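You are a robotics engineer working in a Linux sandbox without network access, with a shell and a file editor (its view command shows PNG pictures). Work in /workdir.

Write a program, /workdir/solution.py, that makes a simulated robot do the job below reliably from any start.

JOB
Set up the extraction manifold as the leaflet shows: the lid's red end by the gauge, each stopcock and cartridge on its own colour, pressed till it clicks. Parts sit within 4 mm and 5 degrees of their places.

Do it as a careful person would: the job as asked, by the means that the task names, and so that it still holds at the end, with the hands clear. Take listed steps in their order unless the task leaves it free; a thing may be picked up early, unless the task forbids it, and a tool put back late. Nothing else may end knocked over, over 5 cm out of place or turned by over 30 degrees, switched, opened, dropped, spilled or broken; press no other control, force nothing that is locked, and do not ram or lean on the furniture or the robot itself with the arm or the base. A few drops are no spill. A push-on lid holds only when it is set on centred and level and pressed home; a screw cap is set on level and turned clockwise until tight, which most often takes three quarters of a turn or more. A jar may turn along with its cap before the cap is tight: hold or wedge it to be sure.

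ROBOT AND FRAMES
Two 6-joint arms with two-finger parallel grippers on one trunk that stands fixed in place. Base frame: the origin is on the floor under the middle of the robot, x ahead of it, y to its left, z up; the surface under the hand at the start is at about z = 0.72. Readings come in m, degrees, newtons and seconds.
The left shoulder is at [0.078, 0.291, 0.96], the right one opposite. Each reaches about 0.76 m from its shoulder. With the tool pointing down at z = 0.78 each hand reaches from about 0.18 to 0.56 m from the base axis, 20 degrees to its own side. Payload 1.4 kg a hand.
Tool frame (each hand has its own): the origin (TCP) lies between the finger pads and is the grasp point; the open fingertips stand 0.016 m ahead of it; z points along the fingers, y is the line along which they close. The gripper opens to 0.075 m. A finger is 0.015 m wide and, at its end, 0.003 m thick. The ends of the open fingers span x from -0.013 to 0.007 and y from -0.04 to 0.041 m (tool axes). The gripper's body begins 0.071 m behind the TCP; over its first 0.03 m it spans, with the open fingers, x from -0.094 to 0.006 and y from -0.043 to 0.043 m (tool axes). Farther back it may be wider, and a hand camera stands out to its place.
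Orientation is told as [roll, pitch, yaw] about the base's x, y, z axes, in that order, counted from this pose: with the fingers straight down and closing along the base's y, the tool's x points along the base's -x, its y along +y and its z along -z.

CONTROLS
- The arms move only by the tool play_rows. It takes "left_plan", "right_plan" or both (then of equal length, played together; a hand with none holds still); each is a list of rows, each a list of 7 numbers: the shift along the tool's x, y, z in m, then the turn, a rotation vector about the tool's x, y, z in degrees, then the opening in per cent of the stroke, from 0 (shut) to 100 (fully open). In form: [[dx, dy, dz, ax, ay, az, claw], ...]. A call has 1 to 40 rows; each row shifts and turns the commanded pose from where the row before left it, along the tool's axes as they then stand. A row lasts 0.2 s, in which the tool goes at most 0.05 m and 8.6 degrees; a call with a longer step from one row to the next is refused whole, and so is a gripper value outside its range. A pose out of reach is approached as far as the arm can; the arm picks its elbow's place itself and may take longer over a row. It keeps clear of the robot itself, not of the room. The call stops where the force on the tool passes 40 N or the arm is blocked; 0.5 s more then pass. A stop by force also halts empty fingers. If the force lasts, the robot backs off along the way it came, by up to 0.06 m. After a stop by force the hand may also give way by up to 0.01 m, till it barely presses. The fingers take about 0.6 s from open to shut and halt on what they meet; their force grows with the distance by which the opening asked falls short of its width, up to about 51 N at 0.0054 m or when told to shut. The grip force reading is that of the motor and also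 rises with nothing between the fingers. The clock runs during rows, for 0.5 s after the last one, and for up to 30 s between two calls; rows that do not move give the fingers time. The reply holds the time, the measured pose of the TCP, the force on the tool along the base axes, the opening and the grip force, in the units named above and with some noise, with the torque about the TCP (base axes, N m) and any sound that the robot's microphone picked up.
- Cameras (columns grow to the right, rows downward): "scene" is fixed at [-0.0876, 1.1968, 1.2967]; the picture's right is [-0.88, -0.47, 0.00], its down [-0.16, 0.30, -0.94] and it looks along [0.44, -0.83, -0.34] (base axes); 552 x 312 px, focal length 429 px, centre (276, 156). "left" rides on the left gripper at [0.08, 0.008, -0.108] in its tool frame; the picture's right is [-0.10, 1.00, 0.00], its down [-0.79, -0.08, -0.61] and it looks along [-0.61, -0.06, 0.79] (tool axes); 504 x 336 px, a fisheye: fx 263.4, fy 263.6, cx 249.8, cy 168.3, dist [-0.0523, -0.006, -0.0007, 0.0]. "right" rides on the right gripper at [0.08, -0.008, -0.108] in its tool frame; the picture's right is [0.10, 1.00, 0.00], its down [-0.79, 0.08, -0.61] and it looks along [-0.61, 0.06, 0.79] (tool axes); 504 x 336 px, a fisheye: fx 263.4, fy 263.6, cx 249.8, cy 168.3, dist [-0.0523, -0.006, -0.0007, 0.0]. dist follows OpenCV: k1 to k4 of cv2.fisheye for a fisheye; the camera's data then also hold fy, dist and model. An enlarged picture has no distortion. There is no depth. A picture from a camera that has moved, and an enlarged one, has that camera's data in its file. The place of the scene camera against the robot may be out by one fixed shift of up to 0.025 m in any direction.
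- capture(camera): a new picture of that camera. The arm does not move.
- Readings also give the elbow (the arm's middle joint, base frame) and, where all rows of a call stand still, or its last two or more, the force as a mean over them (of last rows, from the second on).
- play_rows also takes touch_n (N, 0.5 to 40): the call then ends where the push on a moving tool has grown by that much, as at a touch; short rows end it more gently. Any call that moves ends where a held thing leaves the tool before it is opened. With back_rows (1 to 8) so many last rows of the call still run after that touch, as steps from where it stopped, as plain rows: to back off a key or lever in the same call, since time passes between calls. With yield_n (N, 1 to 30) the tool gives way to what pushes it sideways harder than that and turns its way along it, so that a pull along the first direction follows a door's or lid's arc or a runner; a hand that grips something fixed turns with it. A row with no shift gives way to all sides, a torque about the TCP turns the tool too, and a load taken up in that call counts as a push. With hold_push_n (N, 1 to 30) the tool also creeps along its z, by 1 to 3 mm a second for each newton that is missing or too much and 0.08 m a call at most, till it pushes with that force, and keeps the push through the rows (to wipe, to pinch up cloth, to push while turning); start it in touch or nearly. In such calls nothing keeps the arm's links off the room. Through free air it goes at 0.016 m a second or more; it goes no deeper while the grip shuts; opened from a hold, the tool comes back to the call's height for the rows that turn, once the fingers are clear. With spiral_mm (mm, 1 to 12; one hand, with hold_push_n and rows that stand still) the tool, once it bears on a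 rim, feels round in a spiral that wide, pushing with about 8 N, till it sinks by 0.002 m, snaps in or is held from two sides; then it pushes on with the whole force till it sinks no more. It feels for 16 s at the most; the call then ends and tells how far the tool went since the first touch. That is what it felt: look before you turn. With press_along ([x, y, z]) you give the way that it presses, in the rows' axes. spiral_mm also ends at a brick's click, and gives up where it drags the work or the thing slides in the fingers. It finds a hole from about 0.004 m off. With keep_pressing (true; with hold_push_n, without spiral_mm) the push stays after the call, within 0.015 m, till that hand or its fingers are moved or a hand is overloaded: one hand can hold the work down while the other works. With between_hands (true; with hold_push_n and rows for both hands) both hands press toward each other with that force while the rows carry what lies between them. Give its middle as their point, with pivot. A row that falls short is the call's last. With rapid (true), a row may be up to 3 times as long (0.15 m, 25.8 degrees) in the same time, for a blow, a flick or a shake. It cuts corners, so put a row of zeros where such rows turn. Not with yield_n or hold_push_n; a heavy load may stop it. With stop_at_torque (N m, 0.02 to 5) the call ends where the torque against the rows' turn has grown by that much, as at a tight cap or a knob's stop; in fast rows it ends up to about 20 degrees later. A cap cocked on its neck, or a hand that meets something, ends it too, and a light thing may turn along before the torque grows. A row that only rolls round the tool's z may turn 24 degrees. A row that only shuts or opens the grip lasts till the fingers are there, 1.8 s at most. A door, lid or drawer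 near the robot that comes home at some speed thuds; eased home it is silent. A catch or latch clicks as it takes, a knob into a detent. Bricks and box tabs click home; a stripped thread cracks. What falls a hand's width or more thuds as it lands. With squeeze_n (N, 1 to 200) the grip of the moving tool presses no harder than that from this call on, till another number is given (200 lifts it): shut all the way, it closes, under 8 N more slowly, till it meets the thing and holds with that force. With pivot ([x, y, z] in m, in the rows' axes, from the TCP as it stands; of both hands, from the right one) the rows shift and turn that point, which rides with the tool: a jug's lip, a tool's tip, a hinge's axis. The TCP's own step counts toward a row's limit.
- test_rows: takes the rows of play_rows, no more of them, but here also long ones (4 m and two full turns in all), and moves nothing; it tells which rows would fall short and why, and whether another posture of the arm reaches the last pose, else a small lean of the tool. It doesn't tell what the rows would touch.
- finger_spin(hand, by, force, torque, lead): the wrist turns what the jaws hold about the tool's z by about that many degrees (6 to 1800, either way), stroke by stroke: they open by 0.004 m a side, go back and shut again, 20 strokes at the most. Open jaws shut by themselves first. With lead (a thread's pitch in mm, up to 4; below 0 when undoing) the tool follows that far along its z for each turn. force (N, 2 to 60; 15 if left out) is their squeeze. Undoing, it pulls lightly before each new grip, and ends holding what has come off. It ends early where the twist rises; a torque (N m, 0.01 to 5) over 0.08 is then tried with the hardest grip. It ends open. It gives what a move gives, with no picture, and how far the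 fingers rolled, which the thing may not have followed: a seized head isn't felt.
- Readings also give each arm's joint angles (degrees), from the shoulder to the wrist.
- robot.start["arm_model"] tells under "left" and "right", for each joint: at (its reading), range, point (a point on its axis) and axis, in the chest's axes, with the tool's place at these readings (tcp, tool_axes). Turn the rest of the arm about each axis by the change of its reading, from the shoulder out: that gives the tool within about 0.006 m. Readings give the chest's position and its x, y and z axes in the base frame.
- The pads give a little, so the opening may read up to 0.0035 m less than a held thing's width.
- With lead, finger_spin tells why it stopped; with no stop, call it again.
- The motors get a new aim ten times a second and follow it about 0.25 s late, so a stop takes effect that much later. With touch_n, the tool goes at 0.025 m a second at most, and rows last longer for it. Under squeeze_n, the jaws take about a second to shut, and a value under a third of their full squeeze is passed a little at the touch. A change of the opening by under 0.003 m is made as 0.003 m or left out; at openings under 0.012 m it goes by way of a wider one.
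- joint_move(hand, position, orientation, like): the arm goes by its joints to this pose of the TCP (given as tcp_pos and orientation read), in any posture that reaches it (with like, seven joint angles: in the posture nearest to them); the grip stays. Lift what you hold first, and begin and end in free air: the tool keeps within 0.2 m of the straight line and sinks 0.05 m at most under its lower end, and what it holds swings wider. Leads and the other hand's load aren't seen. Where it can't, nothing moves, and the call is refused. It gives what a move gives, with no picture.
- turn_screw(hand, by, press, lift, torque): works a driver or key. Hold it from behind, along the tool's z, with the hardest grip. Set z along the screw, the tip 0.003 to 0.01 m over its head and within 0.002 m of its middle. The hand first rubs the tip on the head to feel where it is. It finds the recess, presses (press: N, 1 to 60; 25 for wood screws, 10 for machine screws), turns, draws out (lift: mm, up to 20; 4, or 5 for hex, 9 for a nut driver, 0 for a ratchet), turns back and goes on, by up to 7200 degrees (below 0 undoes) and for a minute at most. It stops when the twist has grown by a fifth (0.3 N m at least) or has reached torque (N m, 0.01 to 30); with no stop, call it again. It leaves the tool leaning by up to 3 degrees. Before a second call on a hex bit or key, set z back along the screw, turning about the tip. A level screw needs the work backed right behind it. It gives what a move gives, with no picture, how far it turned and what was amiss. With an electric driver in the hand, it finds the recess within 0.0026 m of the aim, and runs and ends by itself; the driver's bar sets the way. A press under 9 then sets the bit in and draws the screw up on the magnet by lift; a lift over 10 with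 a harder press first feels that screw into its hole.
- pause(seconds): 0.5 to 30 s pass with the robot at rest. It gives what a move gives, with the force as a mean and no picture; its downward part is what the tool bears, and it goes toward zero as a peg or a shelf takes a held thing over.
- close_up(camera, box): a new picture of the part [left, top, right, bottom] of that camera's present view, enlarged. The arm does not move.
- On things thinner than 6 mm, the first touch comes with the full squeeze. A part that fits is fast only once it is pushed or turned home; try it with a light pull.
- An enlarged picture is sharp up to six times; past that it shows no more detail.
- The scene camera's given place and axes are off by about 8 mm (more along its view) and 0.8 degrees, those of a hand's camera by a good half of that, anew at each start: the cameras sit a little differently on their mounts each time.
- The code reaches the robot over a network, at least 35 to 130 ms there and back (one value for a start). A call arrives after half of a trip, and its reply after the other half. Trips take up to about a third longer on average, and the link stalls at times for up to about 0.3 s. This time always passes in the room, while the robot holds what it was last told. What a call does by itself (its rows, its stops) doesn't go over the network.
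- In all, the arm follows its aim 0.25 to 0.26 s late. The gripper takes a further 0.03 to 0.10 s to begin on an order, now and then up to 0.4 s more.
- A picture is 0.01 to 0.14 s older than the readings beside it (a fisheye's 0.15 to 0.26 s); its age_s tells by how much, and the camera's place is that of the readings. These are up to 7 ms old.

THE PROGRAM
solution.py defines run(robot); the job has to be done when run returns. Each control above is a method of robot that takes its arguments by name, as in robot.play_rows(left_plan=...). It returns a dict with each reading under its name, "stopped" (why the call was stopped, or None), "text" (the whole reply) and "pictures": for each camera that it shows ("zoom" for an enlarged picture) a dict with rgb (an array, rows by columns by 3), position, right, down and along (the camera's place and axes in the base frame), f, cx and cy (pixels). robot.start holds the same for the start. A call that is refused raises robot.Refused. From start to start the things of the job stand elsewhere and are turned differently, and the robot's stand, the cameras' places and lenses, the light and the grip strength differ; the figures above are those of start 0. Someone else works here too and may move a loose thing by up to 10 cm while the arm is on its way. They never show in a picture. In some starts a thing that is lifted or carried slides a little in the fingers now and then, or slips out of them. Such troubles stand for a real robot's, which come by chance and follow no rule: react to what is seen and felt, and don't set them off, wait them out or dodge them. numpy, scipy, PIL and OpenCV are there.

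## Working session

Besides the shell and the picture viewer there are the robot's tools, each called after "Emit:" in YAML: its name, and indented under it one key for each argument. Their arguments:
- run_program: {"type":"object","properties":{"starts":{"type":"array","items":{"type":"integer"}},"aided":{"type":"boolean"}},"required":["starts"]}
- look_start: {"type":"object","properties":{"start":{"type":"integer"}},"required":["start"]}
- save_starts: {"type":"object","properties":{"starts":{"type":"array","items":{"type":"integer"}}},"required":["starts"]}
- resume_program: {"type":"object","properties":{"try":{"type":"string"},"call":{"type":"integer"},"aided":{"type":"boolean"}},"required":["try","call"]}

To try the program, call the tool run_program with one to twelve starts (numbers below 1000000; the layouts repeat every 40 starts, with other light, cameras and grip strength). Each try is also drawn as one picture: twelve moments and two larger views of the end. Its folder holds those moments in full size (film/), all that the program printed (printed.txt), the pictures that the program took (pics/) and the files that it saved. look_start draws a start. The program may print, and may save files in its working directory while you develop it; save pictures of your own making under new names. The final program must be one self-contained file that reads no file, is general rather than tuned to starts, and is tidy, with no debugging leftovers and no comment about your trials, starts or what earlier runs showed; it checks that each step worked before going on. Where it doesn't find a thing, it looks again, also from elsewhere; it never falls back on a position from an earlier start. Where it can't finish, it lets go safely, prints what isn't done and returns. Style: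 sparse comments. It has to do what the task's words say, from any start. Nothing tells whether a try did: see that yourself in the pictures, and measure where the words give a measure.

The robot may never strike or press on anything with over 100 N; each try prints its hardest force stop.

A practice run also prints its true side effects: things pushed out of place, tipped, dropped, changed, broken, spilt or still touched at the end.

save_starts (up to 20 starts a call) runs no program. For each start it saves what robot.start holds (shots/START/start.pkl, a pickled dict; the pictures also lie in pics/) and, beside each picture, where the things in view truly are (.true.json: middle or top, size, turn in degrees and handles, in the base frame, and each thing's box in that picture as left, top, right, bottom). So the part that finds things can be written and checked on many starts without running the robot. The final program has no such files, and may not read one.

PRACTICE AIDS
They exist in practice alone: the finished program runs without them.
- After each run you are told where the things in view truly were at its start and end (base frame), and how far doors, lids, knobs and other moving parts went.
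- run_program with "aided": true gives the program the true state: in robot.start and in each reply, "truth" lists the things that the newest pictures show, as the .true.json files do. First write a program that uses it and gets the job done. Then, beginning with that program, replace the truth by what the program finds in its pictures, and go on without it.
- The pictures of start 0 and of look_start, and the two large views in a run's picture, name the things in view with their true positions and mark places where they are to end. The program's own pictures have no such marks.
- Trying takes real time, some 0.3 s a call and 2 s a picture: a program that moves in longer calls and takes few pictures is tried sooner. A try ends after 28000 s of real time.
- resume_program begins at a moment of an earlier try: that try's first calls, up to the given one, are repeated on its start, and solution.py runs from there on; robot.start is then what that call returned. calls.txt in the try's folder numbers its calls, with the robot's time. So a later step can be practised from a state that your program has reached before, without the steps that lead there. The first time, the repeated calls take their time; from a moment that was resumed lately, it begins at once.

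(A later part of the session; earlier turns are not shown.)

```bash
cd /workdir && cat src/40_fit.py src/50_find.py
```

```text
# ------------------------------------------------------- fitting shapes to pictures

DRAWS = np.random.default_rng(0).normal(size=(600, 6)) * (np.arange(600) > 5)[:, None]


@dataclass(eq=False)
class Thing:
    kind: str
    pose: np.ndarray
    colour: int = UNKNOWN
    host: "Thing" = None
    depth: float = 0.0
    lost: bool = False

    def __str__(self):
        return self.kind if self.colour == UNKNOWN else f"{COLOURS[self.colour]} {self.kind}"

    @property
    def shape(self):
        return SHAPES[self.kind]

    @property
    def solids(self):
        own = self.shape.solids
        return replace(own, pose=self.pose @ own.pose, paint=np.where(own.paint == OWN, self.colour, own.paint))

    @property
    def hull(self):
        return replace(HULLS[self.kind], pose=self.pose @ HULLS[self.kind].pose)

    @property
    def axis(self):
        return self.pose[:3, 2]

    @property
    def upright(self):
        return self.pose[2, 2] > 0.7

    def at(self, z=0.0, x=0.0, y=0.0):
        return apply(self.pose, [x, y, z])

    @property
    def centre(self):
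        return self.at(EXTENT[self.kind][2] / 2)

    @property
    def corners(self):
        return apply(self.pose, np.array(list(product((-0.5, 0.5), (-0.5, 0.5), (0, 1)))) * EXTENT[self.kind])

    def moved(self, change):
        return replace(self, pose=change @ self.pose)


def edge_strength(inner, outer, inside, outside, step):
    """From 0 to 1: how much two colours (hsv) and the step between them look like an edge between these paints."""
    suits = likeness(np.where(inner == GLASS, UNKNOWN, inner), inside) * likeness(outer, outside)
    coloured = (inner >= 0) & (inner < WHITE) | (inner == GLASS) | (inner == BRASS)
    suits *= 1 - 0.9 * (coloured & (inner != outer)) * likeness(inner, outside)
    suits *= (inside[..., 2] < outside[..., 2]) | ~np.isin(inner, (DARK, AMBER, GLASS)) | np.isin(outer, (DARK, AMBER))
    return (0.03 + suits) * step ** 2 / (step ** 2 + 0.1 ** 2)


class Outline:
    """The edges of a thing that a view should show, and the steps in colour found across them."""

    def __init__(self, thing, view, others, reach=0.0):
        shape, own = thing.shape, thing.solids
        here, onward = shape.edges(apply(inv(thing.pose), view.eye))
        P = own.points(shape.k, here)
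        pixels = view.project(P)
        along = view.project(own.points(shape.k, onward)) - pixels
        keep = np.flatnonzero((shape.lot < norm(along) / 5) & view.sees(pixels))
        keep = keep[in_sight(P[keep], view.eye, *view.other_arm)]
        P, pixels, k = P[keep], pixels[keep], shape.k[keep]
        normal = unit(along[keep] @ [[0, 1], [-1, 0]])

        scene = Solids.join([own] + [t.hull if t.kind == "tank" else t.solids for t in others])
        depth, hit, face = (a.reshape(2, -1) for a in scene.cast(view.eye, view.rays(np.r_[pixels - normal, pixels + normal])))
        flip = (hit[1] == k) & (hit[0] != k)
        normal[flip] *= -1
        depth, hit, face = (np.where(flip, a[::-1], a) for a in (depth, hit, face))
        distance = norm(P - view.eye)
        shown = (hit[0] == k) & ((hit[1] != k) | (face[0] != face[1])) & (depth[1] > distance - 0.003 - 3 * distance / view.lens.f[0])
        paint = np.where((hit < 0) | (hit >= len(own)) & (scene.paint[hit] == GLASS), UNKNOWN, scene.paint[hit])
        alike = paint[0] == paint[1]
        shown &= ~alike | (((face[0] != face[1]) | own.mark[k] | (depth[1] > distance + 0.004)) & (paint[0] != GLASS))

        self.view, self.k, self.points = view, k[shown], P[shown]
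        self.pixels, self.normal, self.paint = pixels[shown], normal[shown], paint[:, shown]
        self.scale = view.lens.f[0] / norm(thing.centre - view.eye)
        if reach and len(self):
            self._find_steps(int(np.clip(reach * self.scale, 3, 45)) + 3)

    def __len__(self):
        return len(self.k)

    def _find_steps(self, span):
        ticks = np.arange(-span, span + 1.0)
        line = self.pixels[:, None] + ticks[:, None] * self.normal[:, None]
        aside = self.normal[:, None] @ [[0, 1], [-1, 0]]
        rgb = sum(sample(self.view.balanced, line + s * aside) for s in (-1, 0, 1)) / 3
        slope = norm(rgb[:, 2:] - rgb[:, :-2])
        before, peak, after = slope[:, :-2], slope[:, 1:-1], slope[:, 2:]
        hsv, seen = hsv_of(rgb), self.view.sees(line)
        tops = (peak > before) & (peak >= after) & seen[:, :-4] & seen[:, 4:]
        self.strength = tops * edge_strength(*self.paint[:, :, None], hsv[:, :-4], hsv[:, 4:], peak)
        self.places = ticks[2:-2] + np.clip((after - before) / (4 * peak - 2 * (after + before) + 1e-9), -0.5, 0.5)

    def misses(self, pixels, blur):
        """For the edge points at these pixels: how far off the likeliest step is, and its weight."""
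        miss = self.places - ((pixels - self.pixels) * self.normal).sum(1)[:, None]
        score = self.strength / (1 + (miss / blur) ** 2) ** 2
        best = np.arange(len(self)), score.argmax(1)
        return miss[best], score[best]

    def scores(self, pixels=None):
        return self.misses(self.pixels if pixels is None else pixels, 2 + 0.00015 * self.scale)[1]

    def agreement(self, changes, blur):
        """For each rigid change of the thing, the summed strength of the blurred picture's steps under its edges."""
        few, width = slice(None, None, len(self) // 70 + 1), max(blur * self.scale, 1.2)
        image = cv2.blur(self.view.balanced, (int(0.75 * width) * 2 + 1,) * 2)
        pixels = self.view.project(self.points[few] @ changes[:, :3, :3].transpose(0, 2, 1) + changes[:, None, :3, 3])
        inside, outside = (sample(image, pixels + side * width * self.normal[few]) for side in (-1, 1))
        strength = edge_strength(*self.paint[:, few], hsv_of(inside), hsv_of(outside), norm(outside - inside) * 0.7)
        return len(self) * (strength * self.view.sees(pixels)).mean(1)


def spread_matrix(shift, spin, frame=np.eye(3)):
    """The information in a guess of a pose that is good to these shifts and turns along the frame's axes."""
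    B = np.kron(np.eye(2), frame)
    return B @ np.diag(np.r_[np.ones(3) * shift, np.ones(3) * spin] ** -2.0) @ B.T


def outlines_of(group, view, others, reach=0.0):
    outlines = [Outline(t, view, others + [u for u in group if u is not t], reach) for t in group]
    return [o for o in outlines if len(o)]


def likeliest(group, prior, views, others):
    """The rigid change of these things, among many drawn from the prior, that best lays their edges on those seen."""
    outlines = [o for view in views for o in outlines_of(group, view, others)]
    spread, best = np.linalg.cholesky(np.linalg.inv(prior)), np.zeros((6, 6))
    for count, shrink, blur in (600, 1.2, 0.002), (240, 0.35, 0.0012), (120, 0.12, 0.0007):
        trials = np.tile(best, (count // 6, 1)) + shrink * DRAWS[:count]
        changes = motion(trials @ spread.T, group[0].centre)
        score = sum(o.agreement(changes, blur) for o in outlines) / (sum(map(len, outlines)) + 30) - 0.004 * norm(trials) ** 2
        best = trials[np.argsort(-score)[:6]]
    return changes[score.argmax()]


@dataclass
class Fit:
    thing: Thing
    change: np.ndarray
    scores: list
    views: list

    @property
    def quality(self):
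        return sum(s.sum() for s in self.scores) / (sum(map(len, self.scores)) + 5)


STEADY, FIXED, LOOSE = (spread_matrix(*spread) for spread in ((0.0003, 0.001), (1e-6, 1e-6), (0.003, 0.012)))


def fit_all(groups, priors, views, others, reach, changes=None):
    """Moves rigid groups of things, and the cameras, till the things' edges lie on those in the views.

    The priors, and the changes to begin from, are those of the groups and then those of the views."""
    n, centres = len(groups), [group[0].centre for group in groups] + [view.eye for view in views]
    changes = np.array(changes or [np.eye(4)] * len(centres))
    for near in reach, reach / 2.5, reach / 6:
        placed, begun, outlines = [[t.moved(c) for t in group] for group, c in zip(groups, changes)], inv(changes), []
        for k, i in product(range(n), range(n, len(centres))):
            rest = others + [t for group in placed if group is not placed[k] for t in group]
            outlines += [(k, i, o) for o in outlines_of(placed[k], views[i - n].moved(changes[i]), rest, 1.5 * near)]
        for blur in near * np.array([1, 0.8, 0.6, 0.45]):
            H, scores = np.zeros((6 * len(centres),) * 2), [[np.zeros(0) for _ in views] for _ in groups]
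            g = -np.concatenate([prior @ twist_of(*at) for prior, *at in zip(priors, changes, centres)])
            pivots, now = [apply(*at) for at in zip(changes, centres)], [v.moved(c) for v, c in zip(views, changes[n:])]
            for k, prior in enumerate(priors):
                H[6 * k:6 * k + 6, 6 * k:6 * k + 6] = prior
            for k, i, o in outlines:
                view, P = now[i - n], apply(changes[k] @ begun[k], o.points)
                pixels = view.project(P)
                miss, score = o.misses(pixels, max(blur * o.scale, 1.2 + 0.0001 * o.scale))
                scores[k][i - n] = np.r_[scores[k][i - n], o.scores(pixels)]
                move = np.einsum("ni,nij->nj", o.normal, view.lens.slope(view.local(P))) @ view.pose[:3, :3].T
                J = np.hstack([move, cross(P - pivots[k], move), -move, cross(pivots[i] - P, move)])
                weight = score / (0.6 + 0.0001 * o.scale) ** 2 / (1 + len(P) / 60)
                both = np.r_[6 * k:6 * k + 6, 6 * i:6 * i + 6]
                H[np.ix_(both, both)] += J.T @ (J * weight[:, None])
                g[both] += J.T @ (miss * weight)
            changes = np.array([motion(*step) for step in zip(np.linalg.solve(H, g).reshape(-1, 6), pivots)]) @ changes
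    return [Fit(group[0].moved(change), change, s, now) for group, change, s in zip(groups, changes, scores)]


def fit(group, prior, views, others, reach, start=np.eye(4)):
    """The last view is taken to be right, unless there are many."""
    plays = [STEADY] * (len(views) - 1) + [STEADY if len(views) > 3 else FIXED]
    return fit_all([group], [prior] + plays, views, others, reach, [start] + [np.eye(4)] * len(views))[0]


def best(fits):
    return max(fits, key=lambda found: found.quality, default=None)


def locate(group, prior, views, others):
    """The better of two fits: from where the things are thought to be, and from the likeliest place round there."""
    found = fit(group, prior, views, others, 0.003)
    if found.quality < 0.75:
        found = best([found, fit(group, prior, views, others, 0.002, likeliest(group, prior, views, others))])
    return found


def best_roll(stopcock, views, others):
    """The stopcock turned about its axis to where its handle shows, or at least isn't missed."""
    def worth(step):
        outlines = [o for v in views for o in outlines_of([replace(stopcock, pose=stopcock.pose @ flat(0, 0, 0, step))], v, others, 0.001)]
        return sum((o.misses(o.pixels, 2 + 0.0005 * o.scale)[1] - 0.35)[(o.paint == WHITE).any(0)].sum() for o in outlines) - abs(step)
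    return replace(stopcock, pose=stopcock.pose @ flat(0, 0, 0, max(np.arange(-180, 180, 15) * DEG, key=worth)))
# ---------------------------------------------------------------- finding things

BENCH = ((0.2, -0.66), (0.82, 0.76))
CELL = 0.003
LIGHT, SHADE, PIT, HULL, BRIGHT = range(20, 25)


def spots(cue, z, size, xs, ys=(0,), weight=1.0):
    return [((cue, z, size), x, y, weight / len(xs) / len(ys)) for x in xs for y in ys]


# What gives each big thing away from above: its body (cue, height, weight), and its spots.
SIGNS = {
    "lid": (LIGHT, 15, 1, [s for colour, x in enumerate(row(35)) for s in spots(colour, 32, 15, [x], weight=0.3)]),
    "carrier": (LIGHT, 4, 1, spots(PIT, 67, 14, row(35), weight=2)),
    "vial rack": (SHADE, 30, 1, spots(PIT, 92, 14, row(40), weight=2)),
    "tank": (HULL, 0, 1, spots(PIT, 4, 13, (-104, 104), (-35, 35), 2)),
    "stopcock rack": (SHADE, 18, 1.5, spots(PIT, 18, 7, row(40), weight=4)),
    "cartridge rack": (SHADE, 25, 1, spots(PIT, 30, 13, row(40), weight=2) + spots(BRIGHT, 56, 8, row(40), weight=0.8)),
}


def slid(image, x, y):
    """The map as it is that far off, in millimetres."""
    move = np.array([[1, 0, -x / CELL / 1000], [0, 1, -y / CELL / 1000]])
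    return cv2.warpAffine(image, move, image.shape[::-1], flags=cv2.INTER_NEAREST, borderMode=cv2.BORDER_REPLICATE)


class Overhead:
    """Maps of level planes, as the views show them on average."""

    def __init__(self, views, region, floor=TABLE):
        self.views, self.floor, self.planes, self.maps = views, floor, {}, {}
        self.xy = np.stack(np.meshgrid(*(a + CELL * np.arange((b - a) // (4 * CELL) * 4) for a, b in zip(*region))), -1)

    def plane(self, height):
        if height not in self.planes:
            coarse = cv2.resize(self.xy, None, fx=0.25, fy=0.25)
            P = np.dstack([coarse, np.full(coarse.shape[:2], self.floor + height / 1000)])
            self.planes[height] = []
            for v in self.views:
                away = norm(P - v.eye)
                weight = np.clip(1.3 - away / 0.6, 0, 1) ** 2 * (v.eye[2] - P[..., 2] > 0.35 * away)
                fine = cv2.resize(np.dstack([v.project(P), weight]).astype(np.float32), None, fx=4, fy=4)
                where = v.sees(fine[..., :2]) & (fine[..., 2] > 0)
                if where.any():
                    self.planes[height].append((where, fine[where, 2], hsv_of(sample(v.balanced, fine[where, :2]))))
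        return self.planes[height]

    def map(self, cue, height, size=3):
        key = cue, height, size
        if key not in self.maps:
            self.maps[key] = self._map(*key)
        return self.maps[key]

    def _map(self, cue, height, size):
        if cue == PIT:
            light = self.map(LIGHT, height)
            rim = np.min([slid(light, *size * heading(a)[:2]) for a in np.arange(0, 360, 30) * DEG], 0)
            return cv2.dilate(np.clip(rim - self.map(LIGHT, height, size // 2), 0, 0.4), np.ones((2 + size // 10,) * 2))
        if size > 3:
            return cv2.GaussianBlur(self.map(cue, height), (0, 0), size / 3000 / CELL)
        if cue == HULL:
            return self.map(GLASS, 4) * self.map(GLASS, 110)
        if cue == BRIGHT:
            return np.max([self.map(colour, height) for colour in range(6)], 0)
        if cue == SHADE:
            return np.clip(-self.map(LIGHT, height), 0, 0.4)
        total, weights = np.zeros((2,) + self.xy.shape[:2], np.float32)
        for where, weight, hsv in self.plane(height):
            total[where] += weight * (np.minimum(hsv[:, 2] * (1 - hsv[:, 1] / 2), 1.5) - 1 if cue == LIGHT else likeness(cue, hsv))
            weights[where] += weight
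        return total / (weights + 0.03)

    def peaks(self, score, least):
        tops = (score == cv2.dilate(score, np.ones((7, 7)))) & (score > least)
        return [(s, *xy) for s, xy in zip(score[tops], self.xy[tops])]

    def search(self, kind, count, others):
        """The likeliest places and turns of a big thing, clear of the others."""
        free, found = (self.xy[..., 0] > 0.255).astype(np.float32), []
        cue, height, weight, marks = SIGNS[kind]
        length, width = 1000 * EXTENT[kind][:2]
        body, along = self.map(cue, height, 10), row(length / 6)
        for other in others:
            local = abs((self.xy - other.pose[:2, 3]) @ other.pose[:2, :2])
            free[(local < np.array(EXTENT[other.kind][:2]) / 2 + 0.008).all(-1)] = 0
        for yaw in np.arange(0, 360 if kind == "lid" else 180, 2) * DEG:
            R = turn(2, yaw)[:2, :2]

            def mean(image, xs, ys):
                return sum(slid(image, *R @ (x, y)) for x in xs for y in ys) / len(xs) / len(ys)

            sides = np.maximum(*(mean(body, along, [s * (width / 2 + 12)]) for s in (1, -1)))
            ends = mean(body, (-length / 2 - 12, length / 2 + 12), [0])
            score = weight * (mean(body, along, (12 - width / 2, width / 2 - 12)) - 0.7 * sides - 0.3 * ends)
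            score += sum(share * mean(self.map(*key), [x], [y]) for key, x, y, share in marks)
            score *= mean(free, (-80, 0, 80), [0]) > 0.99
            found += [(*peak, yaw) for peak in self.peaks(score, max(0.6 * score.max(), 0.05))]
        kept = []
        for _, x, y, yaw in sorted(found, reverse=True):
            if len(kept) < count and all(math.hypot(x - a, y - b) > 0.02 or abs(wrap(2 * (yaw - c))) > 0.5 for a, b, c in kept):
                kept.append((x, y, yaw))
        return [flat(x, y, self.floor, yaw) for x, y, yaw in kept]


def best_views(thing, views, count):
    """The views that show the thing largest and from above."""
    def worth(v):
        points = apply(thing.pose, np.array(list(product((-0.5, 0, 0.5), [0], (0, 1)))) * EXTENT[thing.kind])
        away = v.eye - thing.centre
        return v.sees(v.project(points)).mean() ** 2 * min(v.lens.f[0], 600) / norm(away) * max(unit(away)[2], 0) ** 0.5
    return [v for w, v in sorted(((worth(v), v) for v in views), key=lambda pair: pair[0])[-count:] if w > 50]


def best_fit(guesses, views, others, prior, reach, count=4):
    return best([fit([g], prior(g), best_views(g, views, count), others, reach) for g in guesses])


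def on_bench(thing):
    return spread_matrix((0.02, 0.02, 0.003), (0.002, 0.002, 0.2))


def upright(thing):
    return spread_matrix((0.003, 0.003, 0.001), (0.03, 0.03, 1))


def lying(thing):
    return spread_matrix((0.001, 0.01, 0.01), (0.3, 0.01, 0.6), frame_along(thing.axis, EZ))


def find_big(kind, overhead, others):
    guesses = [Thing(kind, place) for place in overhead.search(kind, 5 if "rack" in kind else 2, others)]
    found = best_fit(guesses, overhead.views, others, on_bench, 0.008, 6)
    if found and kind == "tank":
        def gauge_light(tank):
            gauge = apply(tank.pose, GAUGE / 1000)
            return np.mean([sample(v.balanced, v.project(gauge)).mean() for v in overhead.views if v.sees(v.project(gauge))] + [1])
        tank = min(found.thing, replace(found.thing, pose=found.thing.pose @ flat(0, 0, 0, math.pi)), key=gauge_light)
        found = best_fit([tank], overhead.views, others, on_bench, 0.004, 8)
    return found


def laid(kind, colour, x, y, yaw, roll, floor):
    """A part on its side, with the middle of its colour at x and y."""
    middle, height, slope = LYING[kind]
    R = turn(2, yaw) @ turn(1, math.pi / 2 - slope) @ turn(2, roll + math.pi)
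    return Thing(kind, pose(R, (x, y, floor + height) - R[:, 2] * middle), colour)


def find_lying(kinds, colour, overhead, others):
    """Fits of parts to the patches of this colour that no known thing accounts for."""
    patches = overhead.map(AMBER if colour == UNKNOWN else colour, 9)
    found = []
    for _, x, y in sorted(overhead.peaks(cv2.GaussianBlur(patches, (0, 0), 2), 0.3), reverse=True)[:4]:
        near = (norm(overhead.xy - (x, y)) < 0.024) * np.maximum(patches - 0.25, 0)
        points, weights = overhead.xy[near > 0], near[near > 0]
        x, y = np.average(points, 0, weights)
        long = np.linalg.eigh(np.cov(points.T, aweights=weights, ddof=0))[1][:, 1]
        guesses = [laid(kind, colour, x, y, math.atan2(long[1], long[0]) + flip, roll, overhead.floor) for kind in kinds
                   for flip in (0, math.pi) for roll in ((0.5, 2.6) if kind == "stopcock" else (0,))]
        found.append(best_fit(guesses, overhead.views, others, lying, 0.005, 3))
    return found


def find_standing(kind, colour, overhead, rack, others):
    patches = overhead.map(colour, round(1000 * (SEAT[kind] + LYING[kind][0])) + 4, 6)
    shown = {x: patches.flat[norm(overhead.xy - rack.at(x=x)[:2]).argmin()] for x in row(0.04)}
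    guesses = [Thing(kind, rack.pose @ flat(x, 0, SEAT[kind], yaw), colour, rack, SUNK[kind]) for x in shown if shown[x] > 0.25
               for yaw in ((0, math.pi) if kind == "stopcock" else (0,))]
    return [best_fit(guesses, overhead.views, others, upright, 0.003)] if guesses else []
```

```bash
cd /workdir && cat src/60_space.py src/62_grips.py src/64_routes.py src/70_bench.py
```

```text
# ---------------------------------------------------------------- keeping clear

def finger_back(z):
    return np.interp(-z, (-0.016, 0.037, 0.052), (-0.009, -0.052, -0.094))


def under_finger(points, margin=0.0):
    """Whether points in the tool frame lie within a finger's outline."""
    x, z = points[..., 0], points[..., 2]
    return (z < 0.016 + margin) & (x < 0.006 + margin) & (x > finger_back(z) - 1.3 * margin)


def hand_spheres():
    """Spheres that cover the shut hand, with a margin that grows away from the tips: x, y, z, radius, jaw."""
    spheres = []
    for z, count in (0.015, 3), (0.011, 3), (0.006, 4), (0, 4), (-0.008, 4), (-0.018, 4), (-0.03, 4), (-0.044, 4):
        r = np.interp(-z, (-0.015, 0.012, 0.052), (0.001, 0.0033, 0.011))
        spheres += [(x, jaw * r, z, 1.4 * r - 0.0004, jaw) for x in np.linspace(finger_back(z) + r, 0.006 - r, count) for jaw in (1, -1)]
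    spheres += [(x, y, -0.068, 0.022, 0) for x in (-0.08, -0.056, -0.032, -0.008) for y in (-0.028, 0, 0.028)]
    spheres += [(-0.044, 0, z, 0.04, 0) for z in (-0.105, -0.135)]
    return np.array(spheres + [(0.02, 0, -0.118, 0.015, 0), (0.045, 0, -0.118, 0.015, 0), (0.08, 0, -0.112, 0.032, 0)])


HAND = hand_spheres()
LINKS = np.array([(0, 0, 1, 0.048), (0, 1, 0, 0.048), (0.25, 0.75, 0, 0.045), (0.5, 0.5, 0, 0.045), (0.8, 0.2, 0, 0.05)])
BODY = Solids.join([box(DARK, 260, 760, 0, 1000, -10), box(DARK, 200, 300, 0, 1500, -60)])


def arm_spheres(arm, q, gap, load=np.zeros((0, 4))):
    """Centres and radii of spheres that cover the arm and its load, for a stack of postures."""
    origins, _, T = chain(arm.side, q)
    local = np.r_[HAND[:, :3], load[:, :3]] + np.r_[HAND[:, 4], 0 * load[:, 3]][:, None] * EY * np.reshape(gap, (-1, 1, 1)) / 2
    centres = np.concatenate([local @ T[:, :3, :3].transpose(0, 2, 1) + T[:, None, :3, 3], LINKS[:, :3] @ origins[:, 2:5]], 1)
    return apply(arm.base, centres), np.r_[HAND[:, 3], load[:, 3], LINKS[:, 3]]


def load_spheres(thing, grasp):
    """Spheres that cover a held thing, in the tool frame."""
    length, width, height = EXTENT[thing.kind]
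    if thing.kind in LYING:
        points = [(0, 0, z, width / 2 + 0.002) for z in np.arange(width / 2, height, 0.01)]
    else:
        points = [(x, y, 0.012, 0.014) for x in np.linspace(-1, 1, 11) * (length / 2 - 0.01) for y in np.array([-1, 0, 1]) * (width / 2 - 0.01)]
    points = np.array(points)
    return np.c_[apply(inv(grasp), points[:, :3]), points[:, 3]]


def load_of(arm):
    return load_spheres(arm.held, arm.grasp) if arm.held else np.zeros((0, 4))


def arm_solids(arm):
    """An arm as something to be kept well away from."""
    centres, radii = arm_spheres(arm, arm.q[None], arm.gap)
    big = radii > 0.03
    return [solid(DARK, arm.tool @ pose(None, (-0.04, 0, -0.035)), (65, 70, 60), False)] + [
        tube(DARK, r, z - r, z + r, x=x, y=y) for (x, y, z), r in zip(1000 * centres[0, big], 1000 * radii[big] + 20)]


def self_slack(arm, q):
    """How far the hand's camera stays from its own forearm."""
    origins, _, T = chain(arm.side, q)
    camera = T[..., :3, 3] + T[..., :3, :3] @ HAND[-1, :3]
    return norm(LINKS[1:, :3] @ origins[..., 2:5, :] - camera[..., None, :]).min(-1) - 0.08


def reachable(arm, T):
    """Joint angles for tool poses, and a slack that is negative where they can't be used."""
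    q, slack = arm.ik(T)
    return q, np.minimum(slack - 3 * DEG, 5 * self_slack(arm, q))


def posts_under(points):
    """Columns that stand in for whatever these landmarks are on."""
    tops = {}
    for x, y, z in 1000 * points:
        cell = round(x / 30), round(y / 30)
        tops[cell] = max(z, tops.get(cell, 0))
    return [tube(DARK, 24, 700, z + 10, x=30 * i, y=30 * j) for (i, j), z in tops.items()]


class Space:
    def __init__(self, groups):
        self.solids = Solids.join(groups)

    def clearance(self, centres, radii, cap=0.02):
        """For each set of spheres, the least distance to a solid, up to the cap."""
        P = centres.reshape(-1, 3).astype(np.float32)
        r = np.tile(radii, len(centres)).astype(np.float32)
        low, high = (P - r[:, None] - cap).T.copy(), (P + r[:, None] + cap).T.copy()
        gaps = np.full(len(P), cap, np.float32)
        for T, size, rounded in zip(self.solids.pose, self.solids.size, self.solids.round):
            size = np.array([size[:2].max(), size[:2].max(), size[2]]) if rounded else size
            least, most = T[:3, 3] - abs(T[:3, :3]) @ size, T[:3, 3] + abs(T[:3, :3]) @ size
            near = np.flatnonzero((low[2] < most[2]) & (low[0] < most[0]) & (high[0] > least[0]) & (low[1] < most[1]) & (high[1] > least[1]))
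            if len(near):
                local = (P[near] - T[:3, 3]) @ T[:3, :3]
                out = np.c_[norm(local[:, :2]), abs(local[:, 2])] - size[1:] if rounded else abs(local) - size
                gaps[near] = np.minimum(gaps[near], norm(np.maximum(out, 0)) + np.minimum(out.max(1), 0) - r[near])
        return gaps.reshape(len(centres), -1).min(1)


def headroom(centres, radii):
    return (centres[..., 2] - radii).min(-1) - TABLE


def raised(arm, q):
    """This posture, and others that hold the hand higher."""
    T = arm.fk(q)
    inward = unit((shoulder(arm.side) - T[:3, 3]) * (1, 1, 0))
    shifts = np.array([h * (EZ + r * inward) for h in (0.03, 0.06, 0.1, 0.15, 0.2) for r in (0, 0.7)])
    above, slack = reachable(arm, shifted(T, shifts))
    swung = q - np.outer((7, 14, 22, 32), (0, DEG, 0, 0, 0, 0))
    return np.r_[[q], above[(slack > 0) & (abs(above - q).max(1) < 1)], swung]


def span(a, b):
    """Roughly the farthest that any part of the arm goes between two postures."""
    return norm((b - a) * (0.55, 0.5, 0.4, 0.25, 0.2, 0.15))


def clear_path(arm, goal, space, gap, load):
    """Postures to pass on the way to the goal, clear of what is known and above what may have been moved."""
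    def measure(q):
        centres, radii = arm_spheres(arm, q, gap, load)
        height = headroom(centres, radii)
        return np.minimum(space.clearance(centres, radii, 0.03), height), height, arm.fk(q)[:, :3, 3]

    def shortfall(a, b):
        q = np.linspace(a, b, int(span(a, b) / 0.02) + 2)
        room, height, tcp = measure(q)
        away = tcp[:, None] - end_tcp
        wanted = np.minimum((end_room - 0.003 + 0.15 * norm(away)).min(1), 0.025)
        high = np.minimum((end_height - 0.01 + 1.5 * np.maximum(norm(away[..., :2]) - 0.04, 0)).min(1), 0.135)
        return max((wanted - room).max(), 0.1 * (high - height).max(), -self_slack(arm, q).min(), 0)

    start = arm.q
    end_room, end_height, end_tcp = measure(np.array([start, goal]))
    ups = [(q, shortfall(start, q)) for q in raised(arm, start)]
    downs = [(q, shortfall(goal, q)) for q in raised(arm, goal)]
    ways = sorted(((span(start, a) + span(a, b) + span(b, goal) + 100 * max(up, down), a, b, max(up, down))
                   for (a, up), (b, down) in product(ups, downs)), key=lambda way: way[0])
    least, best = 0.012, None
    for _, a, b, short in ways:
        if short < least:
            short = max(short, shortfall(a, b))
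            if short < least:
                least, best = short - 0.001, [a, b, goal]
    if best is None:
        raise Failed("no free way for the arm")
    return best


def vantages(arm, point):
    """Postures from which the hand's camera sees a point well clear of the fingers, and the camera's places."""
    azimuth, elevation, roll, away = np.array(list(product(
        np.arange(0, 360, 15) * DEG, np.array([15, 25, 35, 50, 65, 80]) * DEG, np.arange(0, 360, 30) * DEG, (0.2, 0.27, 0.35, 0.45)))).T
    R = turn(2, azimuth) @ turn(1, math.pi / 2 + elevation) @ turn(2, roll)
    eyes = point - away[:, None] * R[:, :, 2]
    q, slack = reachable(arm, pose(R @ turn(0, -17 * DEG), eyes) @ inv(arm.mount))
    return q[slack > 0], eyes[slack > 0]


def in_sight(eyes, point, centres, radii):
    """Whether the lines from the eyes to the point pass all these spheres."""
    way = eyes - point
    t = np.clip((centres - point) @ way.T / (way ** 2).sum(1), 0, 1)
    return (norm(point + t[..., None] * way - centres[:, None]) > radii[:, None]).all(0)
# ---------------------------------------------------------------- choosing grips

TURNS = 48
TILTS = (-90, -75, -60, -50, -42, -30, -15, 0, 15, 30, 45, 55, 62, 70, 80, 90)
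TIP_CORNERS = np.array([[0.0055, 0, 0.016], [-0.009, 0, 0.016]])
# Where a part may be pinched: the stretch of its axis, its width there, heights, depth of the axis in the fingers.
PINCHES = {
    "vial": [((0, 92), 16, (72, 82), 6.8)],
    "stopcock": [((9, 41), 13, (29, 35, 37.5), 5.2)],
    "cartridge": [((12, 71), 15, (28, 42, 53), 7.2), ((71, 73), 21, (70,), 8.5)],
}
KNOBS = {
    "vial": np.zeros((0, 3)),
    "stopcock": np.array(list(product((-1.7, 1.7), (-12, -9), np.linspace(13, 27, 5)))) / 1000,
    "cartridge": np.array([0.0105 * heading(a) + 0.072 * EZ for a in np.arange(0, 360, 10) * DEG]),
}
SPINS = pose(turn(2, np.arange(TURNS) * 2 * math.pi / TURNS))


@dataclass
class Grips:
    """Tool poses in a thing's frame; those of a round part are each tried at all turns about its axis."""
    pose: np.ndarray
    width: np.ndarray
    cost: np.ndarray
    becomes: np.ndarray
    spins: np.ndarray


def tilt_of(grasp):
    return math.atan2(-grasp[2, 0], -grasp[2, 2])


def contact(kind, grasp, span):
    """How much of this stretch of the axis lies between the pads."""
    axis = np.arange(*span, 0.5)[:, None] * EZ / 1000
    return under_finger(apply(inv(grasp), axis), -0.001).sum() * 0.0005


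def fouls(kind, grasps, width):
    """Whether the pads would meet a handle or a flange first."""
    back = inv(grasps)
    knobs = KNOBS[kind] @ np.swapaxes(back[..., :3, :3], -1, -2) + back[..., None, :3, 3]
    return (under_finger(knobs, 0.0015) & (abs(knobs[..., 1]) > width[..., None] / 2 + 0.0002)).any(-1)


@cache
def grips_for(kind):
    if kind not in PINCHES:
        return bar_grips(kind)
    found = []
    for (span, width, heights, depth), tilt in product(PINCHES[kind], np.array(TILTS) * DEG):
        along = np.array([math.sin(tilt), 0, math.cos(tilt)])
        across = cross(along, EY) * (1 if tilt >= 0 else -1)
        pad = along * (along @ (-0.002, 0, 0.011)) + across * ((TIP_CORNERS @ across).max() - depth / 1000)
        R = turn(1, -tilt) @ DOWN
        for height in heights:
            grasp = pose(R, height / 1000 * EZ - R @ pad)
            length = contact(kind, grasp, span)
            if length >= min(0.0062, (span[1] - span[0]) / 1000):
                cost = max(0.012 - length, 0) * 80 + max(tilt - 45 * DEG, -0.7 * tilt, 0) * 1.2
                found.append((grasp, width / 1000, cost, len(found)))
    return Grips(*map(np.array, zip(*found)), SPINS)


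def bar_grips(kind):
    """Pinches across the carrier's top deck or the lid's bar; one that leans becomes square as the fingers shut."""
    width, depth = {"carrier": (0.032, 0.012), "lid": (0.028, 0.0145)}[kind]
    found = []
    for x, tilt, side, k in product(np.arange(-1, 2) * 0.02, np.r_[-30:51:10, 55] * DEG, (0, math.pi), range(-3, 4)):
        lean = 6 * k * DEG
        R = turn(0, lean) @ turn(2, side) @ turn(1, -tilt) @ DOWN
        tip = TIP_CORNERS.mean(0) - 0.005 * EZ
        lowest = ((TIP_CORNERS - tip) @ R[2]).min()
        if kind == "lid":
            lowest -= abs(math.sin(lean)) * (width / 2 + 0.005)
        place = (x, 0, EXTENT[kind][2] - depth - lowest) - R @ tip
        found.append((pose(R, place), width, (x / 0.025) ** 2 + abs(tilt) + (lean / (12 * DEG)) ** 2, len(found) - k))
    return Grips(*map(np.array, zip(*found)), SPINS[:1])


@dataclass(eq=False)
class Station:
    """A place where a thing can rest: in what (None for the bench), where in it, and how deep."""
    host: Thing
    local: np.ndarray
    depth: float = 0.0
    cost: float = 0.0
    free_turn: bool = True
    clicks: bool = False
    drop: float = 0.0

    @property
    def pose(self):
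        return self.host.pose @ self.local if self.host else self.local

    @property
    def lift(self):
        return self.depth + 0.018

    @property
    def upright(self):
        return self.pose[2, 2] > 0.7


def opening(kind, width, upright):
    """The least gap with which the fingers come and go."""
    return np.maximum(width, 0.021 * (upright and kind == "cartridge")) + (0.005 if kind in PINCHES else 0.008)


def visit_costs(arm, kind, grips, station, space, per_metre=0.0):
    """The cost of each grip, at each turn, on a thing at this station; infinite where it can't be had."""
    T = station.pose @ grips.spins @ grips.pose[:, None]
    gap = np.broadcast_to(opening(kind, grips.width, station.upright)[:, None], T.shape[:2])
    tips = T[..., 2, 3] + (T[..., 2, :3] @ TIP_CORNERS.T).min(-1) - abs(T[..., 2, 1]) * (gap / 2 + 0.002)
    which = np.flatnonzero((tips > TABLE + 0.0003) & (T[..., 2, 2] < 0.1))
    T, gap = T.reshape(-1, 4, 4)[which], gap.ravel()[which]
    q, slack = reachable(arm, T)
    above, spare = reachable(arm, shifted(T, station.lift * EZ))
    slack = np.minimum(slack, spare)
    costs = np.full(tips.size, np.inf)
    keep = (slack > 0) & (abs(above - q).max(-1, initial=0) < 1)
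    if keep.any():
        centres, radii = arm_spheres(arm, q[keep], gap[keep])
        clear = np.minimum(space.clearance(centres, radii, 0.008), space.clearance(centres + 0.02 * EZ, radii, 0.008))
        cost = np.maximum(1 - slack[keep] / (8 * DEG), 0) ** 2 + 1.5 * np.exp(-np.maximum(clear, -0.01) / 0.002)
        cost += 0.15 * q[keep, 5] ** 2 + per_metre * span(q[keep], arm.q)
        costs[which[keep]] = np.where((clear > -0.004) & (headroom(centres, radii) > 0), cost, np.inf)
    return costs.reshape(tips.shape)
# ------------------------------------------------- routes from a thing's place to its goal

RELAY = 3.0


@dataclass
class Leg:
    """One pick and one put."""
    cost: float
    arm: Arm
    grasp: np.ndarray
    hold: np.ndarray
    width: float
    station: Station


def squared(place):
    """A round part's pose without its turn about its axis, and that turn in steps."""
    R = frame_along(place[:3, 2], EX if place[2, 2] > 0.7 else EZ)
    return pose(R, place[:3, 3]), round(yaw_of(R.T @ place[:3, :3]) / (2 * math.pi) * TURNS)


def route(thing, goals, relays, arms, space):
    """The first leg of the cheapest way to a goal; relays() gives places to set the thing down between."""
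    kind, grips = thing.kind, grips_for(thing.kind)
    turns = len(grips.spins)
    here, roll = squared(thing.pose) if turns > 1 else (thing.pose, 0)
    own = grips.cost[:, None] + np.zeros(turns)
    if turns > 1:
        own += np.where(fouls(kind, grips.spins @ grips.pose[:, None], grips.width[:, None]), np.inf, 0)
    picks = [own + np.roll(visit_costs(arm, kind, grips, Station(None, here, thing.depth), space, 0.3), -roll, 1) for arm in arms]
    if not np.isfinite(picks).any():
        return None

    def table(station):
        return np.array([visit_costs(arm, kind, grips, station, space) for arm in arms])

    tables = [table(goal)[:, grips.becomes] for goal in goals]
    puts = [goal.cost + (t.min(-1, keepdims=True) + 0 * own.clip(0, 1) if goal.free_turn else t) for goal, t in zip(goals, tables)]
    stations = list(goals)
    if np.min(np.array(puts) + picks) > np.min(picks) + RELAY + 1:
        stops = [(s, t) for s in relays() for t in [table(s)] if np.isfinite(t).any()]
        stations += [s for s, _ in stops]
        shift = (np.arange(turns) + np.arange(turns)[:, None]) % turns
        for _ in range(2):
            onward = own + np.min(puts, 0)
            puts = puts[:len(goals)]
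            for station, t in stops:
                rolled = t[..., shift]
                value = (rolled + onward[:, :, None]).min((0, 1, 3))
                puts.append(RELAY + station.cost + (rolled + value[:, None]).min(2)[:, grips.becomes])
    total = np.array(puts) + picks
    s, a, g, f = np.unravel_index(total.argmin(), total.shape)
    if np.isfinite(total.min()):
        return Leg(total.min(), arms[a], *(grips.spins[f] @ grips.pose[[g, grips.becomes[g]]]), grips.width[g], stations[s])
    return None


def free_spots(thing, space, count):
    """Places on the bench, well apart, where the thing could lie clear of everything."""
    spheres = load_spheres(thing, np.eye(4))
    grid = product(np.arange(0.29, 0.66, 0.025), np.arange(-0.35, 0.4, 0.025), np.arange(0, 360, 30) * DEG)
    if thing.kind in LYING:
        places = np.array([squared(laid(thing.kind, 0, *spot, 0, TABLE).pose)[0] for spot in grid])
    else:
        places = np.array([flat(x, y, TABLE, yaw) for x, y, yaw in grid])
    centres = spheres[:, :3] @ places[:, :3, :3].transpose(0, 2, 1) + places[:, None, :3, 3]
    room = np.minimum(space.clearance(centres, spheres[:, 3], 0.035), centres[..., 0].min(1) - 0.245)
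    middles = centres.mean(1)
    worth = np.where(room > 0.012, 6 * room - norm(middles[:, :2] - (0.35, 0)), -np.inf)
    spots = []
    for _ in range(count):
        best = worth.argmax()
        if np.isfinite(worth[best]):
            spots.append(Station(None, places[best], 0, 30 * (0.035 - room[best])))
            alike = (places[:, :3, :3] * places[best, :3, :3]).sum((1, 2)) > 2.9
            worth[alike & (norm(middles - middles[best]) < 0.07)] = -np.inf
    return spots
# ---------------------------------------------------------------- what the robot knows of the bench

SURVEY = np.array([
    (57, 48, 48, 80, 122, 31), (50, 20, 100, 45, 115, -10), (57, -10, 141, 19, 134, -69), (45, 25, 96, 60, 130, -107),
    (23, 18, 92, 54, 99, -104), (5, 0, 100, 72, 88, -15), (-29, -25, 145, 39, 60, 106), (-28, 6, 116, 37, 61, 108),
    (-41, 19, 99, 55, 55, 70), (-50, 0, 105, 68, 70, 0)]) * DEG
PARKED = np.array([-50, -22, 112, 75, 90, 0]) * DEG
PARTS = ("stopcock", "cartridge")


class Bench:
    def __init__(self, robot):
        self.robot = robot
        self.arms = [Arm(robot, side) for side in SIDES]
        self.things, self.posts = [], []

    def the(self, kind, colour=UNKNOWN):
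        return next((t for t in self.things if t.kind == kind and t.colour == colour), None)

    def others(self, *these):
        return [t for t in self.things if t not in these and not t.lost]

    def space(self, *without, arm=None):
        """All that is in the way but these things; given an arm, the other arm too."""
        return Space([BODY] + [t.hull for t in self.others(*without)] + self.posts + (arm_solids(self.other(arm)) if arm else []))

    def other(self, arm):
        return self.arms[arm is self.arms[0]]

    # -- pictures

    def view(self, picture, arm):
        other = self.other(arm)
        centres, radii = arm_spheres(other, other.q[None], other.gap)
        return View(picture, arm, (centres[0], radii + 0.001))

    def picture(self, arm):
        return self.view(self.robot.capture(camera=arm.side)["pictures"][arm.side], arm)

    def zoom(self, arm, points, margin):
        """An enlarged picture of these points and a margin round them."""
        local = apply(inv(arm.tool @ arm.mount), points)
        pixels = arm.lens.project(local)
        low, high = pixels.min(0), pixels.max(0)
        size = max((high - low).max() + 2 * margin * arm.lens.f[0] / norm(local).mean(), 84)
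        if size > 260:
            return self.picture(arm)
        corner = np.clip((low + high - size) / 2, 0, arm.lens.size - size - 1)
        box = [int(v) for v in (*corner, *(corner + size))]
        return self.view(self.robot.close_up(camera=arm.side, box=box)["pictures"]["zoom"], arm)

    # -- the first look round

    def survey(self):
        views = [View(self.robot.start["pictures"][arm.side], arm) for arm in self.arms]
        for arm in self.arms:
            start = {name: self.robot.start[f"{arm.side}_{name}"] for name in ("tcp_pos", "orientation")}
            arm.read(self.robot.joint_move(hand=arm.side, position=start["tcp_pos"], orientation=start["orientation"]))
            arm.aim_pose = read_pose(self.robot.start, arm.side)
            arm.aim = ik(arm.side, arm.aim_pose)[0]
        for goals in zip(SURVEY, SURVEY[::-1]):
            before = [arm.motor for arm in self.arms]
            play({arm: arm.rows(arm.aims_for(arm.joint_path(q, arm.q, 1) + [q] * 2)) for arm, q in zip(self.arms, goals)})
            for arm, motor in zip(self.arms, before):
                arm.learn(motor)
                views.append(self.picture(arm))
        self.interpret(views)

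    def interpret(self, views):
        marks = calibrate(self.arms, views)
        for arm in self.arms:
            arm.cast = bench_cast([v for v in views if v.arm is arm])
        overhead = Overhead(views, BENCH)
        for kind in SIGNS:
            found = find_big(kind, overhead, self.things)
            if found and found.quality > 0.3:
                self.things.append(found.thing)
        for colour in range(6):
            fits = find_lying(PARTS, colour, overhead, self.things)
            for kind in PARTS:
                if self.the(kind + " rack"):
                    fits += find_standing(kind, colour, overhead, self.the(kind + " rack"), self.things)
                found = best([f for f in fits if f.thing.kind == kind and f.thing.centre[0] < 0.7])
                if found and found.quality > 0.35:
                    self.things.append(found.thing)
        self.level(views, marks)
        rack = self.the("vial rack")
        self.things += [Thing("vial", rack.pose @ flat(x, 0, SEAT["vial"], 0), UNKNOWN, rack, SUNK["vial"]) for x in row(0.04) if rack]
        known = self.space()
        foreign = (known.clearance(marks[:, None], np.zeros(1), 0.03) > 0.025) & (marks[:, 2] > TABLE + 0.012)
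        self.posts = posts_under(marks[foreign & (marks[:, 0] > 0.24) & (marks[:, 0] < 0.95) & (abs(marks[:, 1]) < 0.9) & (marks[:, 2] < 1.05)])

    def level(self, views, marks):
        """Turns the robot's frame so that what rests on the bench rests at its height."""
        feet = [t.at() for t in self.things if t.kind in SIGNS]
        for part in (t for t in self.things if t.axis[2] < 0.5):
            loose = spread_matrix((0.005, 0.01, 0.01), (0.3, 0.01, 0.6), frame_along(part.axis, EZ))
            part.pose = fit([part], loose, best_views(part, views, 8), self.others(part), 0.003).thing.pose
            feet += [part.at(LYING[part.kind][0]) - LYING[part.kind][1] * EZ] * 2
        middle = np.array([0.45, 0, TABLE])
        feet = np.array(feet).reshape(-1, 3) - middle
        X = np.c_[feet[:, :2], np.ones(len(feet))]
        by_x, by_y, height = np.linalg.solve(X.T @ X + np.diag([0.01, 0.01, 0.1]), X.T @ feet[:, 2])
        change = shifted(turned(np.eye(4), (-by_y, by_x, 0), middle), -height * EZ)
        marks[:] = apply(change, marks)
        for arm in self.arms:
            arm.base = change @ arm.base
        for thing in self.things:
            thing.pose = rested(replace(thing, pose=change @ thing.pose))


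def rested(thing):
    """The nearest pose in which the thing rests on the bench or stands in its rack."""
    if thing.kind in LYING and thing.axis[2] < 0.7:
        x, y, _ = thing.at(LYING[thing.kind][0])
        roll = yaw_of(frame_along(thing.axis, EZ).T @ thing.pose[:3, :3])
        return laid(thing.kind, thing.colour, x, y, math.atan2(thing.axis[1], thing.axis[0]), roll, TABLE).pose
    return flat(*thing.centre[:2], TABLE + SEAT.get(thing.kind, 0), yaw_of(thing.pose))
```

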